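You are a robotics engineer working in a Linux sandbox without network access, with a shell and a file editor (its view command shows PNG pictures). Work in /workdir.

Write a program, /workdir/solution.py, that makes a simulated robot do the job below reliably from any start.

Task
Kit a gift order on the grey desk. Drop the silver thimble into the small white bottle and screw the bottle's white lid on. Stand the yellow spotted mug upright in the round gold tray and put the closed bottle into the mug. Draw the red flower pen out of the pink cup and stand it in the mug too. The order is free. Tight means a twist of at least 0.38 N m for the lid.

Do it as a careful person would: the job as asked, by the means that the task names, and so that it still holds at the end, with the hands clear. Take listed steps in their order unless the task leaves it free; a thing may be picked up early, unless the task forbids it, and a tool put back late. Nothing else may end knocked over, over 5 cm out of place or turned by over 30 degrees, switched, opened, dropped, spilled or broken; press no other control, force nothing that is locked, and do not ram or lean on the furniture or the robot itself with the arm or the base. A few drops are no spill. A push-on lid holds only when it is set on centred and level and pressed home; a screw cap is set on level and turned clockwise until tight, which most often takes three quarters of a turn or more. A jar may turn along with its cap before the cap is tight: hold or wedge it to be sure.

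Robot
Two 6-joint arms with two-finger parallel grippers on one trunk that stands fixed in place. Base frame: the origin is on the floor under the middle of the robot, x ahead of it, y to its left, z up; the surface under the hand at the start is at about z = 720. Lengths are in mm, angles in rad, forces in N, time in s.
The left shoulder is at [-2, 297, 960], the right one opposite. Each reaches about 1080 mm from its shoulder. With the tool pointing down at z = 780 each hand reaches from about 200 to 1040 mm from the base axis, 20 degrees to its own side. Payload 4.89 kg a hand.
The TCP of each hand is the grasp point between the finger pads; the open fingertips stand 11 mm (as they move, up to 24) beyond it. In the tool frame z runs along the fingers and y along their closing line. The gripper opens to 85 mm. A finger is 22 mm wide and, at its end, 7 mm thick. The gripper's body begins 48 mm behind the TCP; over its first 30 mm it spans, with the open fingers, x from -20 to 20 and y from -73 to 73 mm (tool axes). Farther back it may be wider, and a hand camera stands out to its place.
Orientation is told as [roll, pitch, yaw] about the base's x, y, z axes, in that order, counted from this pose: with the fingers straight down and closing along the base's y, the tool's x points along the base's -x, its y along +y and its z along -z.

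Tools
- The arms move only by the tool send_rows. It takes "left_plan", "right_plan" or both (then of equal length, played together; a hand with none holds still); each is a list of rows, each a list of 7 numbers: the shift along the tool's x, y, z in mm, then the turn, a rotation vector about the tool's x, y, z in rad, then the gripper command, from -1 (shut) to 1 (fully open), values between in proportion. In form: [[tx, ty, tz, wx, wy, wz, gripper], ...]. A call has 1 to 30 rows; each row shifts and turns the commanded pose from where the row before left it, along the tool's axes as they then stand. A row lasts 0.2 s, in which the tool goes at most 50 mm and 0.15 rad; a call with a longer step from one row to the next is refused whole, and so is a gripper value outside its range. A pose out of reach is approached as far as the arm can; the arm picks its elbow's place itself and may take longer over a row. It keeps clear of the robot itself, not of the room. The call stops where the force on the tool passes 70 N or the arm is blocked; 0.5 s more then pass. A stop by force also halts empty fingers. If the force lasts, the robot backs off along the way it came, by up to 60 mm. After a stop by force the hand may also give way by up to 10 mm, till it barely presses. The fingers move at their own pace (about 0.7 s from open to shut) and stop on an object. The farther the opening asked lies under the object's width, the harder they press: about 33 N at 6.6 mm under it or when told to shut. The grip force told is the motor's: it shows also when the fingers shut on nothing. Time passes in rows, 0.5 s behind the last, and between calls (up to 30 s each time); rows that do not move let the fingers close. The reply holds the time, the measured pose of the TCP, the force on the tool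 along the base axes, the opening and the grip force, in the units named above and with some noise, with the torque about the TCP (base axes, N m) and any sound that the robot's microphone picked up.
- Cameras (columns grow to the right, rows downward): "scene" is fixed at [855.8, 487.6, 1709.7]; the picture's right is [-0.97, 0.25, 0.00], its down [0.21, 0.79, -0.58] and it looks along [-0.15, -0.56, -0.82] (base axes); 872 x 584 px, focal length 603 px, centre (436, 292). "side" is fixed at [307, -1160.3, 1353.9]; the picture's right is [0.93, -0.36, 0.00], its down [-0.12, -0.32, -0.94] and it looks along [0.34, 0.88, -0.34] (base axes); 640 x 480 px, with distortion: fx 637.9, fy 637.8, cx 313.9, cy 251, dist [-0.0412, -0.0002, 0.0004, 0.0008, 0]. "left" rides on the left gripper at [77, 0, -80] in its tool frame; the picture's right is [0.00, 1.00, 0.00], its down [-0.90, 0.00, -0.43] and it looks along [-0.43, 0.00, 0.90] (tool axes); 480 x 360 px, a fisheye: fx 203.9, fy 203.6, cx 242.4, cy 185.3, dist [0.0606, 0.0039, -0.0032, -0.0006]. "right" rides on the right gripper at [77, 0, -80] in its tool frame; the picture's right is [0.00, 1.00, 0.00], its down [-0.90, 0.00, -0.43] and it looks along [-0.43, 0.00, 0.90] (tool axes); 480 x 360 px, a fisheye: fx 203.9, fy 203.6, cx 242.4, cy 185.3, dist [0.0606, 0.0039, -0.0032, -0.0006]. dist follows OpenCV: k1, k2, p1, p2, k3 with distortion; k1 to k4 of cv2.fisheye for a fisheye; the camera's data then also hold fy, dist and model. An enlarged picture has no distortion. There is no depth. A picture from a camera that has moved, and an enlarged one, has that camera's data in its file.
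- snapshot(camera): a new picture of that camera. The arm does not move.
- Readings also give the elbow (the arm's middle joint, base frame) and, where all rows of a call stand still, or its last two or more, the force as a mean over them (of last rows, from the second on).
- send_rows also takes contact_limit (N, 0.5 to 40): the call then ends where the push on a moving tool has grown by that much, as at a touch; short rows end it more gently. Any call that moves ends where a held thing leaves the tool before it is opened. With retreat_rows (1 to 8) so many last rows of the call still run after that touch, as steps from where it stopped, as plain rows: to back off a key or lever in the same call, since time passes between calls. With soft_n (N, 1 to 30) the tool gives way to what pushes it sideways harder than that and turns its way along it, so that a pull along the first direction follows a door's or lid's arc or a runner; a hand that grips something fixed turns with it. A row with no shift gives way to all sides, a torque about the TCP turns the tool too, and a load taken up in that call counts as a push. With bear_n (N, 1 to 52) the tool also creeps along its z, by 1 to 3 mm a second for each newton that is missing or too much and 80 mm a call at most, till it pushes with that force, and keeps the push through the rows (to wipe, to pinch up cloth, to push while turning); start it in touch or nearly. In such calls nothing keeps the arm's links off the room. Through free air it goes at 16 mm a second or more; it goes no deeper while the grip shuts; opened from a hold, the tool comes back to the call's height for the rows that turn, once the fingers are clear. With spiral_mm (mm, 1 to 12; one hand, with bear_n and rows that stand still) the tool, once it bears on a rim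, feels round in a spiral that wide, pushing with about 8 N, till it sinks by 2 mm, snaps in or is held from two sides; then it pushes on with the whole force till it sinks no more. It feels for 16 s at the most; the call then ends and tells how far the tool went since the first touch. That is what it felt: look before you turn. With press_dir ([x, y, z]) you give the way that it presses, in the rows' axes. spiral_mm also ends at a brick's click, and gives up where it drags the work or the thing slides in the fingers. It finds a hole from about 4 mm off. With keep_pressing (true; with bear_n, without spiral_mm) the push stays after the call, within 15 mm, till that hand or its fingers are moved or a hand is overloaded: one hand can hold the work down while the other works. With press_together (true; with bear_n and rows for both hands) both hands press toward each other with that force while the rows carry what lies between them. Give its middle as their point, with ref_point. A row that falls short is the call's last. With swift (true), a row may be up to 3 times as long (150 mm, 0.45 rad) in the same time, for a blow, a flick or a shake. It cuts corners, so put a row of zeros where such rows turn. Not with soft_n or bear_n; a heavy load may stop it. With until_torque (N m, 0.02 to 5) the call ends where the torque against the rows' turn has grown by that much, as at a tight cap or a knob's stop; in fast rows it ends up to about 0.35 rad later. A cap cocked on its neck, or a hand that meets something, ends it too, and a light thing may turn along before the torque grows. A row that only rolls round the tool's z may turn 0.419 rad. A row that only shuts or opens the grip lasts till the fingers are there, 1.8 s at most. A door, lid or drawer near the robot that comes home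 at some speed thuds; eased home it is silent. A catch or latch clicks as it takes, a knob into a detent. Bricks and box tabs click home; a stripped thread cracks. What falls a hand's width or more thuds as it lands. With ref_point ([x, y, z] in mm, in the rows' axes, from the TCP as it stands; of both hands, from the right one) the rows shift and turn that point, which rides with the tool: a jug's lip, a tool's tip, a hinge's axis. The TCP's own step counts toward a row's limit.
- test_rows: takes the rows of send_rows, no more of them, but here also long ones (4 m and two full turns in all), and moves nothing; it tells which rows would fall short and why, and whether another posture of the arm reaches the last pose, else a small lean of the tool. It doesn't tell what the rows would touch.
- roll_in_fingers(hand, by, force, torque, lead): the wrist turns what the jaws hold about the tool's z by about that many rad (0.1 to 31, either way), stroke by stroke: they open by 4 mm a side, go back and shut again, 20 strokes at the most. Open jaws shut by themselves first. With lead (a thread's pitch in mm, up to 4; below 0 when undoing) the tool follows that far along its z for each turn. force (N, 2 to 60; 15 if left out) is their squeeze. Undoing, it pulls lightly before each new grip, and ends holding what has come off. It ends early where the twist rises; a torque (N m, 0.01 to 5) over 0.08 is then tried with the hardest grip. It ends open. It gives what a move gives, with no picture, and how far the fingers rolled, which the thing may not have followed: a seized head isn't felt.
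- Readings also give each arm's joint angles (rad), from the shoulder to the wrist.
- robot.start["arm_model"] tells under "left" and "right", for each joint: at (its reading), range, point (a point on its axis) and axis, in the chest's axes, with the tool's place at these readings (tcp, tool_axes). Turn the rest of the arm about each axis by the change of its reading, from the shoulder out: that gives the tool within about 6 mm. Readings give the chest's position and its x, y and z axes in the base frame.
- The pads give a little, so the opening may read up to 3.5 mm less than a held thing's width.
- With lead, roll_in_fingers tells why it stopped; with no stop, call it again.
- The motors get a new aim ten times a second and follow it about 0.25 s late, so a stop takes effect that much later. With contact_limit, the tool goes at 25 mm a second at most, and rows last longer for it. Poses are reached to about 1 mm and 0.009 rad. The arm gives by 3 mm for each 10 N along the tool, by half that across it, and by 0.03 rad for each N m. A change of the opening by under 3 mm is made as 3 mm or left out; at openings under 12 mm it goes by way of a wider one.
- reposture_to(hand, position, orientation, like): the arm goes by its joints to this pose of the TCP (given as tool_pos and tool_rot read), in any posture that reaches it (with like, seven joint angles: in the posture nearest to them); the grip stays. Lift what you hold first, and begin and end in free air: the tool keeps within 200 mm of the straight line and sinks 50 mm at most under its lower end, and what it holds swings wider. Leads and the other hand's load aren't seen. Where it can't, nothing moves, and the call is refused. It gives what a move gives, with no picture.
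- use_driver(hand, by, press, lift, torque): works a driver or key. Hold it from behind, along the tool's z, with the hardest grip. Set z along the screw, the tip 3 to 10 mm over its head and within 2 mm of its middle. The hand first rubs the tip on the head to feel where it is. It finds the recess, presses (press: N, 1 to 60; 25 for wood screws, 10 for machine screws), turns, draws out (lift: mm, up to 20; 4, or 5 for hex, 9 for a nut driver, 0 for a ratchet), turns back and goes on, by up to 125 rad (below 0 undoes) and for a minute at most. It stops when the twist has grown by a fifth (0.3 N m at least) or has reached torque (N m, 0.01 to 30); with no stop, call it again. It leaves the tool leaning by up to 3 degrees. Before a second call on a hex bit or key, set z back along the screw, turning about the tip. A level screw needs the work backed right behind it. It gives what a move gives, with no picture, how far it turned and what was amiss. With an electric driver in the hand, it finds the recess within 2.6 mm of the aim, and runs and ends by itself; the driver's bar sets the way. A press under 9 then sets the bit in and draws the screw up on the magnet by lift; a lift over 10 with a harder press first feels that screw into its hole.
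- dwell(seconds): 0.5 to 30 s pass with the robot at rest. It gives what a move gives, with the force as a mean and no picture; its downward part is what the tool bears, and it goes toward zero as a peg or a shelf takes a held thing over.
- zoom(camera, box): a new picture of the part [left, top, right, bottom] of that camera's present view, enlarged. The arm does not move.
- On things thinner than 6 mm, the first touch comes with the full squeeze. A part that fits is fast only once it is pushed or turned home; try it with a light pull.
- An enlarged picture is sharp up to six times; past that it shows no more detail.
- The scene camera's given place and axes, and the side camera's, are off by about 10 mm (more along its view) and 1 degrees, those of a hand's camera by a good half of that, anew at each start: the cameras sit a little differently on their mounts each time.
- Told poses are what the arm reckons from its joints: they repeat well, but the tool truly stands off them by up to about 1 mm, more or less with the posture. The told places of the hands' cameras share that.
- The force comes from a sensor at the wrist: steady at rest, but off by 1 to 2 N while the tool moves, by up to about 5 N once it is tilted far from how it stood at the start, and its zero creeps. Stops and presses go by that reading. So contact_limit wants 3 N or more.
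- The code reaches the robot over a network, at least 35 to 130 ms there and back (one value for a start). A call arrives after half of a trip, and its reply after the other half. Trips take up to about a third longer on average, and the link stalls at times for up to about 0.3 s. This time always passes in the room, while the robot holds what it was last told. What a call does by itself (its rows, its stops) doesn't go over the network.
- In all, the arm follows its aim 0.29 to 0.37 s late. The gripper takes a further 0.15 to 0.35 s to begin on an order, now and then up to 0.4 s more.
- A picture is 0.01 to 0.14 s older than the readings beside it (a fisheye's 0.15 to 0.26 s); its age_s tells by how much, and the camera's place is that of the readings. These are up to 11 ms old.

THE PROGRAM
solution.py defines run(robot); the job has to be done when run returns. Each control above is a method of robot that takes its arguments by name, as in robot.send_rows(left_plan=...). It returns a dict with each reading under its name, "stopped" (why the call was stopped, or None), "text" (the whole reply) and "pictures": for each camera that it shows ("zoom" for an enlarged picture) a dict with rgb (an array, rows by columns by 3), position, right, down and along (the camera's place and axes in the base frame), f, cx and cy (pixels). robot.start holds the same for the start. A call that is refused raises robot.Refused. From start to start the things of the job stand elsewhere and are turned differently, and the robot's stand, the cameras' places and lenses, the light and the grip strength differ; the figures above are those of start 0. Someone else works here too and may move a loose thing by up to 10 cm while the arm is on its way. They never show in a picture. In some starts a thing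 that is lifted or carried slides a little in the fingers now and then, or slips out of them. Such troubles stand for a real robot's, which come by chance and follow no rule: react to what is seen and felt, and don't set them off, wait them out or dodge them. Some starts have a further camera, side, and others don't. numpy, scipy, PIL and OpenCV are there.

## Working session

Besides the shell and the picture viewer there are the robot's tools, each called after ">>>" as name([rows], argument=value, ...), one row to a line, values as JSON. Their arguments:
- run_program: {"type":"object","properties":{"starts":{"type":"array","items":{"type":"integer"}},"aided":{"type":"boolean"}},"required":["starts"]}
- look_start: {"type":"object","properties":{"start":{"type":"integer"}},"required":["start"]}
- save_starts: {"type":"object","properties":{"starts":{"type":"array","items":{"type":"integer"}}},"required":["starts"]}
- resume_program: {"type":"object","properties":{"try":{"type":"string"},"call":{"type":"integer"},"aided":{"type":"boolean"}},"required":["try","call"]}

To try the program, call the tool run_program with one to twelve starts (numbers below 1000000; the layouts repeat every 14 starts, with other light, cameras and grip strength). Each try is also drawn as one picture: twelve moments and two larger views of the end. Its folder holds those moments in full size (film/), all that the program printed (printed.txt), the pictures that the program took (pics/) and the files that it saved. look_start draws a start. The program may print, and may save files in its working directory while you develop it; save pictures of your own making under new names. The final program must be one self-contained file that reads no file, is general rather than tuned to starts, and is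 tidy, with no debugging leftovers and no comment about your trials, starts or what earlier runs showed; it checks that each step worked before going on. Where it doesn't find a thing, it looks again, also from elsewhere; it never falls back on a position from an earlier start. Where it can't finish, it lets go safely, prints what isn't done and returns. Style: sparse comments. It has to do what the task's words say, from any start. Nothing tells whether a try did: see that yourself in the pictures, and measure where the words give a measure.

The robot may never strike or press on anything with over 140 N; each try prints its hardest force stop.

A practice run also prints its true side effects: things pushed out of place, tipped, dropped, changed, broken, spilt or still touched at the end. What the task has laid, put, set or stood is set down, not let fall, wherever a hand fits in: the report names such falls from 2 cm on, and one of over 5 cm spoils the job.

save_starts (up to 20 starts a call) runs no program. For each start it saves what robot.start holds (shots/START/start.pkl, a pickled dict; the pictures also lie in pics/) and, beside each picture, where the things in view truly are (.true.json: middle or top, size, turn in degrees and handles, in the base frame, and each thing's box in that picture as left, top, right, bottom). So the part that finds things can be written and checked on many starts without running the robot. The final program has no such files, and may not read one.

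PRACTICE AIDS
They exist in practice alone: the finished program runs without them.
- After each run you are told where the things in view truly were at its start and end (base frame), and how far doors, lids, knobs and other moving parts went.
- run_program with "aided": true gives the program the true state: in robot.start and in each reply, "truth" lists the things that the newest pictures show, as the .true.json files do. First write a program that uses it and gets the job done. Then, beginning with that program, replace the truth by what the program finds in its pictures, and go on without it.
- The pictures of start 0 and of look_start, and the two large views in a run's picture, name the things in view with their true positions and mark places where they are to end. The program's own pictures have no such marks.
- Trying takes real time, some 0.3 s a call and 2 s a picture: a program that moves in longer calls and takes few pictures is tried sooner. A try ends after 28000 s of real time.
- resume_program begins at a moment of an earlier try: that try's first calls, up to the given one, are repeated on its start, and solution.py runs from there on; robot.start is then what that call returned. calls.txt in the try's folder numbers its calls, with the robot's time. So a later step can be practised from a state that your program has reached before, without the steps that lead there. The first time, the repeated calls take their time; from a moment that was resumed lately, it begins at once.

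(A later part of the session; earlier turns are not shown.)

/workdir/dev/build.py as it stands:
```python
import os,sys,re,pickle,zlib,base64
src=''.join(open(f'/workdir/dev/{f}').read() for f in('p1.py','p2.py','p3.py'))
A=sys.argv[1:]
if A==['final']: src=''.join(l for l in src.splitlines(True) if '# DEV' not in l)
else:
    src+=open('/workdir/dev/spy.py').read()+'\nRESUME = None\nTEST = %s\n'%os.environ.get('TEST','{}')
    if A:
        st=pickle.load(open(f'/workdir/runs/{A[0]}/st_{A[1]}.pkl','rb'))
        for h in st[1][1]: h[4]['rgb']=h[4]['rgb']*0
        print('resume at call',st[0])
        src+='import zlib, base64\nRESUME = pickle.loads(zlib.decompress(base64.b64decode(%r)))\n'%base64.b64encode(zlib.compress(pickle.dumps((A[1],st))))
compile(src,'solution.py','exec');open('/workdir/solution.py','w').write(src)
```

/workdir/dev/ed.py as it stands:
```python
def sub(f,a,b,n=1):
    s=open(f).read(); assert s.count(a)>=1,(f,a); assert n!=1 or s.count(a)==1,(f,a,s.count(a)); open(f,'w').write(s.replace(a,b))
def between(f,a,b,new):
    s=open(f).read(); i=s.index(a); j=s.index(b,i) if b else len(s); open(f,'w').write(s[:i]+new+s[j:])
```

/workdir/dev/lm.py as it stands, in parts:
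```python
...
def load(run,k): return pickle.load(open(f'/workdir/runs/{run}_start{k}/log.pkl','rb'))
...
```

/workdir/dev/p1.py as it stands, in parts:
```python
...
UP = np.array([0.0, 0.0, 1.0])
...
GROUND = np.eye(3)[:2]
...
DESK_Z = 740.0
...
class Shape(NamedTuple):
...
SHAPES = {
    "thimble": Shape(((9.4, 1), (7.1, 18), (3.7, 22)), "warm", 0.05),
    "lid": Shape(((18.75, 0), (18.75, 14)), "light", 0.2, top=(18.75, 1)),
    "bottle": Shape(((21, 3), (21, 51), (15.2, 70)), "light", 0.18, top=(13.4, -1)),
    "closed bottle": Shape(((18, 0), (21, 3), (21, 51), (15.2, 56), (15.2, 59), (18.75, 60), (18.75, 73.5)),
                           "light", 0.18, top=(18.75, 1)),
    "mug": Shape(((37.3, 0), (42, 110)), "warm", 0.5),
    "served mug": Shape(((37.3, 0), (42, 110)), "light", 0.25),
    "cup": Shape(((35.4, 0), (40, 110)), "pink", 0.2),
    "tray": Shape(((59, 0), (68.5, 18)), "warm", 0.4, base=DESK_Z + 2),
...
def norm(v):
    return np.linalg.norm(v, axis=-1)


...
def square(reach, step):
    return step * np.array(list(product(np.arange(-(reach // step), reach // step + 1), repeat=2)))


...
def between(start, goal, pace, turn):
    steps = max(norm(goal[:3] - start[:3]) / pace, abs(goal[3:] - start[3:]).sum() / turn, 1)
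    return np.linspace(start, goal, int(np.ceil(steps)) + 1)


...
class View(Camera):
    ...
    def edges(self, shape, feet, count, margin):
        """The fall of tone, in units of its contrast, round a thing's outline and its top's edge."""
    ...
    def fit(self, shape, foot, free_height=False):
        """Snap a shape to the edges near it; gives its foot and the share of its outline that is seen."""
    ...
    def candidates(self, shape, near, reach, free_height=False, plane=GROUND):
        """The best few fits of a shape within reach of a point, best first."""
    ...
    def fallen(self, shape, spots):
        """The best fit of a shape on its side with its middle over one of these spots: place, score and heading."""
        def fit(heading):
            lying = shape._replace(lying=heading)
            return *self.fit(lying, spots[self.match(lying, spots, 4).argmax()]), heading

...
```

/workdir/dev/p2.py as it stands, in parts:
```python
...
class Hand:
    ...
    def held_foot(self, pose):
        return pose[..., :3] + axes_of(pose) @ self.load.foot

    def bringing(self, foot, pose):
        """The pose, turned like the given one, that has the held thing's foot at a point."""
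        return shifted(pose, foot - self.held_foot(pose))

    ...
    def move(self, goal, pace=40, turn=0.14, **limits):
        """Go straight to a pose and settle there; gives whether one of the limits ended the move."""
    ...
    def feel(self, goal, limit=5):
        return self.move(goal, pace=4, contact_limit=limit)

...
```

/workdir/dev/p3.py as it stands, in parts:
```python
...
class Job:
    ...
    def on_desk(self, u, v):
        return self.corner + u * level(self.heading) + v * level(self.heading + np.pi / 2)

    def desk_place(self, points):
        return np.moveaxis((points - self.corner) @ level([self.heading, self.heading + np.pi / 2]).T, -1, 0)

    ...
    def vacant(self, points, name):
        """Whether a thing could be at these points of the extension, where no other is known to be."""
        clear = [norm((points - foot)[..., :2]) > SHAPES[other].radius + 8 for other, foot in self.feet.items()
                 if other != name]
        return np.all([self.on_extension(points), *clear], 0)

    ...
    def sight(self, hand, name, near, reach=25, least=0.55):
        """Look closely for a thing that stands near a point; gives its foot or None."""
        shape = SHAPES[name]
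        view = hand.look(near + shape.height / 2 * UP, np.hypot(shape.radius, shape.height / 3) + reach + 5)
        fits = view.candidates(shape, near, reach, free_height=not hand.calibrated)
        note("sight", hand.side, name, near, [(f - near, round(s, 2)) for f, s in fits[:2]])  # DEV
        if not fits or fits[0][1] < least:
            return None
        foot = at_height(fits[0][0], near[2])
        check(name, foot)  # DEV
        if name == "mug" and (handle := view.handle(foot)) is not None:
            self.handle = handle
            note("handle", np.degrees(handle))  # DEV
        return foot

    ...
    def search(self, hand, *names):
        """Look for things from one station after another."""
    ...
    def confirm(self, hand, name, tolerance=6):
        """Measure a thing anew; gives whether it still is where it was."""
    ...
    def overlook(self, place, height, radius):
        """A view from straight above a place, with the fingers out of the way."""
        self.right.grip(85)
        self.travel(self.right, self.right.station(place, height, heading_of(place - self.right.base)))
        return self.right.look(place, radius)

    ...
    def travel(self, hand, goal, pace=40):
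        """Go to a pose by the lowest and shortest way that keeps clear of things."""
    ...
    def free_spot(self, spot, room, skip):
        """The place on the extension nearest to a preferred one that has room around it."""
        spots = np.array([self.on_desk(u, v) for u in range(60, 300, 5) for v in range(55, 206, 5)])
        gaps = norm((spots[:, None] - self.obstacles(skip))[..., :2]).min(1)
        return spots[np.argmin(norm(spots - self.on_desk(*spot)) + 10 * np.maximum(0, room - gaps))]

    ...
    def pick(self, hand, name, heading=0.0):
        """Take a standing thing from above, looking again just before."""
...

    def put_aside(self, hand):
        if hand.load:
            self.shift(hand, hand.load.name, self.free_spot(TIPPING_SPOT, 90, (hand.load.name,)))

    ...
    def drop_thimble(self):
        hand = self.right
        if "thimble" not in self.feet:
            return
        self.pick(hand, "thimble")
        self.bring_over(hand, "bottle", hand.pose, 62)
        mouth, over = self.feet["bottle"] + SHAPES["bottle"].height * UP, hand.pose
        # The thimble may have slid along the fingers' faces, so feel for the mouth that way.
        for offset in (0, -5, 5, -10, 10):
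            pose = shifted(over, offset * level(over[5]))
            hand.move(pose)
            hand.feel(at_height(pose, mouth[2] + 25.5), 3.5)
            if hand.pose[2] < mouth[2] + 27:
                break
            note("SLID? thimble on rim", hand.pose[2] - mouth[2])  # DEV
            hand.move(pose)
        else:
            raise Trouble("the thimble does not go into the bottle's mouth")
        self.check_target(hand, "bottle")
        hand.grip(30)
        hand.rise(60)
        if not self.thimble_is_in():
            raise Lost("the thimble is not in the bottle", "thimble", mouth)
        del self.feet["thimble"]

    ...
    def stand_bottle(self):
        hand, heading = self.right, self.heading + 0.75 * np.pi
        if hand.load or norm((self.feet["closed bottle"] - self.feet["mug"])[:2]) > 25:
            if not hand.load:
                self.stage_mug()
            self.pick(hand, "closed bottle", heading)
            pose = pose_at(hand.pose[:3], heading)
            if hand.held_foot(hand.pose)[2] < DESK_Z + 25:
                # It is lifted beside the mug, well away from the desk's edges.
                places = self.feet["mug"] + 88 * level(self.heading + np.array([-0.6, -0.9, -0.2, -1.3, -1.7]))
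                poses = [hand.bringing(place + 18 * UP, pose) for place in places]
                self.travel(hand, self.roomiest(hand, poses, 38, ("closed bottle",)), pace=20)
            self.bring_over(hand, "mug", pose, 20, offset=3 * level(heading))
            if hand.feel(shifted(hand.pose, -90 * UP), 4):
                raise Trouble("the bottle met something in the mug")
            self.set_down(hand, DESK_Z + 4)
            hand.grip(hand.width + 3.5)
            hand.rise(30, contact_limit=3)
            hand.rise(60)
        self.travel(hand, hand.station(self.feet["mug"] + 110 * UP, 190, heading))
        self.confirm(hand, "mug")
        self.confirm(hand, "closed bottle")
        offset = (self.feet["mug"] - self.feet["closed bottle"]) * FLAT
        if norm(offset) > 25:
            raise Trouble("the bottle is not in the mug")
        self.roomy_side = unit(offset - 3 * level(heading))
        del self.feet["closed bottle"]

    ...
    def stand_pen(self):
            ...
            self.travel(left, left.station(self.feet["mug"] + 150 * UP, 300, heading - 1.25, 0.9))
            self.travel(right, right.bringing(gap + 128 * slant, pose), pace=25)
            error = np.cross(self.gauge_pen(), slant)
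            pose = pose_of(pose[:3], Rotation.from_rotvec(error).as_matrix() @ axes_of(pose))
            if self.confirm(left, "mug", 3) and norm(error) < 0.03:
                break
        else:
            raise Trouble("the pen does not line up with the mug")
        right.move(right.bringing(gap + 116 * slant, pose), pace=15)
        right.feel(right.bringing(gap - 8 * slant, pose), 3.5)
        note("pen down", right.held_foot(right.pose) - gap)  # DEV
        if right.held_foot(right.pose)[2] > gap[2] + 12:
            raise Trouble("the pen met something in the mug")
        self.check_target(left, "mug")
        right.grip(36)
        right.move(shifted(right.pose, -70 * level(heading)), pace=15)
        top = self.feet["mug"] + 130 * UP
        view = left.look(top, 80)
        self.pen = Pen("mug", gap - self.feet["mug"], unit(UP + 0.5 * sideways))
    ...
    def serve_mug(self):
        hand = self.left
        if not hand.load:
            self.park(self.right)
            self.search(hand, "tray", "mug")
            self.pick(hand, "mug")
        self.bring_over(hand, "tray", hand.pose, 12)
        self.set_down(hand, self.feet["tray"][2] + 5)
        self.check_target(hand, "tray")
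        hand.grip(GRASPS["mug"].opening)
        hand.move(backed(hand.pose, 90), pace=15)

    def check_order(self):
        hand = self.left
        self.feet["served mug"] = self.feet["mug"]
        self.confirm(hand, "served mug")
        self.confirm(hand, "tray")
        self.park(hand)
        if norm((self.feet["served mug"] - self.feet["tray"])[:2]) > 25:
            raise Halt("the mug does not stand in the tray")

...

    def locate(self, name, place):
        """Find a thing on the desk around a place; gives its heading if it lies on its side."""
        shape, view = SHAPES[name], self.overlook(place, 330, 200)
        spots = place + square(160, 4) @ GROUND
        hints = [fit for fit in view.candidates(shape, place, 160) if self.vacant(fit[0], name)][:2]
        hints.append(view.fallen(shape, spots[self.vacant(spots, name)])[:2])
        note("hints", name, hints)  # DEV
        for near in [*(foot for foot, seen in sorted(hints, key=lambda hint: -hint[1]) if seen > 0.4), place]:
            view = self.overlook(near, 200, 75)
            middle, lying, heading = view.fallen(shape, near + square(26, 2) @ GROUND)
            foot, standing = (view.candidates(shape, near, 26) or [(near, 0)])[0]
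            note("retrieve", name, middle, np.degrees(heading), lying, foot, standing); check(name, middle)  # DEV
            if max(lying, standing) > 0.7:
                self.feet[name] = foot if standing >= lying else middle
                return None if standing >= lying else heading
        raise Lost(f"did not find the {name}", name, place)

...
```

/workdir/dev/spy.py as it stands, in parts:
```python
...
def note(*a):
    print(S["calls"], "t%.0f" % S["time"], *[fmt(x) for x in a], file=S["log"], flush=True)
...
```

```bash
cd /workdir/dev && grep -h "sight left served mug" ../runs/035*/log.txt | cut -c1-130; cat > e5.py <<'EOF'
from ed import sub, between
f='p3.py'
sub(f,'''        """Look closely for a thing that stands near a point; gives its foot or None."""
        shape = SHAPES[name]
''','''        """Look closely for a thing that stands near a point; gives its foot or None."""
        shape = SHAPES[name]
        if name == "mug" and "tray" in self.feet and norm((near - self.feet["tray"])[:2]) < 60:
            shape = shape._replace(tone="light", contrast=0.25)  # yellow does not stand out against gold
''')
sub('p1.py','''    "served mug": Shape(((37.3, 0), (42, 110)), "light", 0.25),
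''','')
sub(f,'''        self.feet["served mug"] = self.feet["mug"]
        self.confirm(hand, "served mug")
''','''        self.confirm(hand, "mug")
''')
sub(f,'''norm((self.feet["served mug"] - self.feet["tray"])[:2])''','''norm((self.feet["mug"] - self.feet["tray"])[:2])''')
sub(f,'''            self.search(hand, "tray", "mug")
''','''            self.search(hand, "tray")
            self.search(hand, "mug")
''')
sub(f,'''        right.move(right.bringing(gap + 116 * slant, pose), pace=15)
        right.feel(right.bringing(gap - 8 * slant, pose), 3.5)
''','''        right.move(right.bringing(gap + 116 * slant - 8 * self.roomy_side, pose), pace=15)
        if not right.feel(right.bringing(gap + 90 * slant, pose), 3.5):
            right.feel(right.bringing(gap - 8 * slant, pose), 3.5)
''')
sub(f,'''        self.pick(hand, "thimble")
''','''        self.pick(hand, "thimble")
        if hand.held_foot(hand.pose)[2] < DESK_Z + 25:
            self.draw_in(hand)
''')
sub(f,'''    def put_aside(self, hand):''','''    def draw_in(self, hand):
        """Carry a thing low over the desk, away from its edges."""
        u, v = self.desk_place(hand.held_foot(hand.pose))
        spot = self.free_spot((max(u, 110), max(v, 110)), 50, (hand.load.name,))
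        self.travel(hand, hand.bringing(spot + 18 * UP, hand.pose), pace=20)

    def put_aside(self, hand):''')
between(f,'''    def locate(self, name, place):''','''            view = self.overlook(near, 200, 75)''','''    def hints(self, name, place):
        """Places that are worth a close look for a lost thing: around where it was last, then elsewhere."""
        shape = SHAPES[name]
        for middle in (place, *(self.on_desk(u, v) for u, v in ((120, 130), (330, 130), (180, 280)))):
            view, spots = self.overlook(middle, 330, 200), middle + square(160, 4) @ GROUND
            fits = [fit for fit in view.candidates(shape, middle, 160) if self.vacant(fit[0], name)][:2]
            spots = spots[self.vacant(spots, name)]
            if len(spots):
                fits.append(view.fallen(shape, spots)[:2])
            note("hints", name, fits)  # DEV
            yield from (foot for foot, seen in sorted(fits, key=lambda fit: -fit[1]) if seen > 0.4)
            if middle is place:
                yield place

    def locate(self, name, place):
        """Find a thing on the desk; gives its heading if it lies on its side."""
        shape = SHAPES[name]
        for near in self.hints(name, place):
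''')
EOF
python3 e5.py && sed -n '/def hints/,/def make_room/p' p3.py
```

```text
360 t541 sight left served mug [869.9 102.7 747.0] (([-1.5 2.4 0.0] 0.67) ([-1.4 2.4 0.0] 0.67))
444 t671 sight left served mug [906.2 105.7 747.0] (([2.3 3.2 0.0] 0.92) ([6.3 -11.5 0.0] 0.19))
336 t545 sight left served mug [803.2 43.5 747.0] (([5.0 1.4 0.0] 0.94) ([5.0 1.5 0.0] 0.93))
348 t566 sight left served mug [953.9 124.8 747.0] (([0.3 4.4 0.0] 0.88) ([0.3 4.4 0.0] 0.86))
391 t632 sight left served mug [927.1 74.2 747.0] (([4.4 1.2 0.0] 0.96) ([4.4 1.3 0.0] 0.94))
348 t534 sight left served mug [932.4 105.7 747.0] (([-2.6 2.9 0.0] 0.97) ([-2.7 2.9 0.0] 0.97))
360 t580 sight left served mug [870.7 32.5 747.0] (([3.2 4.2 0.0] 0.97) ([29.5 -5.2 0.0] 0.18))
349 t545 sight left served mug [881.0 -24.5 747.0] (([-0.9 1.6 0.0] 0.78) ([-0.9 1.6 0.0] 0.76))
367 t566 sight left served mug [864.7 94.2 747.0] (([-0.7 2.2 0.0] 0.97) ([-0.8 2.2 0.0] 0.97))
359 t544 sight left served mug [909.8 6.7 747.0] (([-1.7 3.4 0.0] 0.65) ([-15.6 20.3 0.0] 0.24))
364 t568 sight left served mug [897.9 110.8 747.0] (([-2.5 3.0 0.0] 0.76) ([-2.5 3.0 0.0] 0.75))
365 t561 sight left served mug [793.6 -31.4 747.0] (([1.7 1.0 0.0] 0.93) ([1.8 0.8 0.0] 0.92))
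    def hints(self, name, place):
        """Places that are worth a close look for a lost thing: around where it was last, then elsewhere."""
        shape = SHAPES[name]
        for middle in (place, *(self.on_desk(u, v) for u, v in ((120, 130), (330, 130), (180, 280)))):
            view, spots = self.overlook(middle, 330, 200), middle + square(160, 4) @ GROUND
            fits = [fit for fit in view.candidates(shape, middle, 160) if self.vacant(fit[0], name)][:2]
            spots = spots[self.vacant(spots, name)]
            if len(spots):
                fits.append(view.fallen(shape, spots)[:2])
            note("hints", name, fits)  # DEV
            yield from (foot for foot, seen in sorted(fits, key=lambda fit: -fit[1]) if seen > 0.4)
            if middle is place:
                yield place

    def locate(self, name, place):
        """Find a thing on the desk; gives its heading if it lies on its side."""
        shape = SHAPES[name]
        for near in self.hints(name, place):
            view = self.overlook(near, 200, 75)
            middle, lying, heading = view.fallen(shape, near + square(26, 2) @ GROUND)
            foot, standing = (view.candidates(shape, near, 26) or [(near, 0)])[0]
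            note("retrieve", name, middle, np.degrees(heading), lying, foot, standing); check(name, middle)  # DEV
            if max(lying, standing) > 0.7:
                self.feet[name] = foot if standing >= lying else middle
                return None if standing >= lying else heading
        raise Lost(f"did not find the {name}", name, place)

    def make_room(self, name, room):
```

```bash
cd /workdir/dev && cat > e6.py <<'EOF'
from ed import sub, between
f='p3.py'
sub(f,'''        if hand.held_foot(hand.pose)[2] < DESK_Z + 25:
            self.draw_in(hand)
''','''        self.draw_in(hand)
''')
between(f,'''    def draw_in(self, hand):''','''    def put_aside''','''    def draw_in(self, hand):
        """Carry a thing that was taken near an edge of the desk inward before it is lifted."""
        foot = hand.held_foot(hand.pose)
        u, v = self.desk_place(foot)
        if min(u, v) < 90 and foot[2] < DESK_Z + 25:
            spot = self.free_spot((max(u, 110), max(v, 110)), 85, (hand.load.name,))
            self.travel(hand, hand.bringing(spot + 18 * UP, hand.pose), pace=20)

''')
EOF
python3 e6.py && python3 build.py final && python3 unused.py && awk 'length>120{print FILENAME": "FNR": "length}' ../solution.py; cp ../solution.py /workdir/dev/final_v1.py; grep -n "#" ../solution.py | grep -v "^.*# ----" | cut -c1-150
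```

```text
unused run
undefined set()
29:    rings: tuple  # (radius, height) of the circles that make its outline
30:    tone: str  # the tone in which it stands out from the desk
32:    top: tuple = ()  # an edge on its top: radius, and 1 if it is lighter inside or else -1
34:    lying: float = None  # if it lies on its side, the heading from its foot to its top
349:    foot: np.ndarray  # in the tool's frame
474:        boxes = np.array([[(-11, half, 5), (11, half + 9, 24)],  # fingertips; y counts to either side
499:    tip: np.ndarray  # from the vessel's foot
504:    height: float  # of the TCP over the thing's foot
517:# Camera stations to search from: x, y, heading, lean.
522:# Preferred places on the extension: along it from its free end, and across it from its near edge.
525:TIGHT, TIGHT_ENOUGH = 0.47, 0.41  # the twist aimed at, and the least that will do if the fingers slip
526:SEAT = 62.5  # the height of the lid's rim over the bottle's foot when it is set on
543:        self.turned = 0.0  # how far the lid is screwed on
544:        self.roomy_side = None  # of the mug, once the bottle stands in it
584:            shape = shape._replace(tone="light", contrast=0.25)  # yellow does not stand out against gold
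899:        # The thimble may have slid along the fingers' faces, so feel for the mouth that way.
922:        # The lid has to lie where the right hand can take it while the left one holds the bottle.
1030:                # It is lifted beside the mug, well away from the desk's edges.
1089:        # The pen goes in beside the bottle, already leaning the way it is to fall against the rim.
1254:        # It may rest on something, so a view from aside tells how high its ends are.
```

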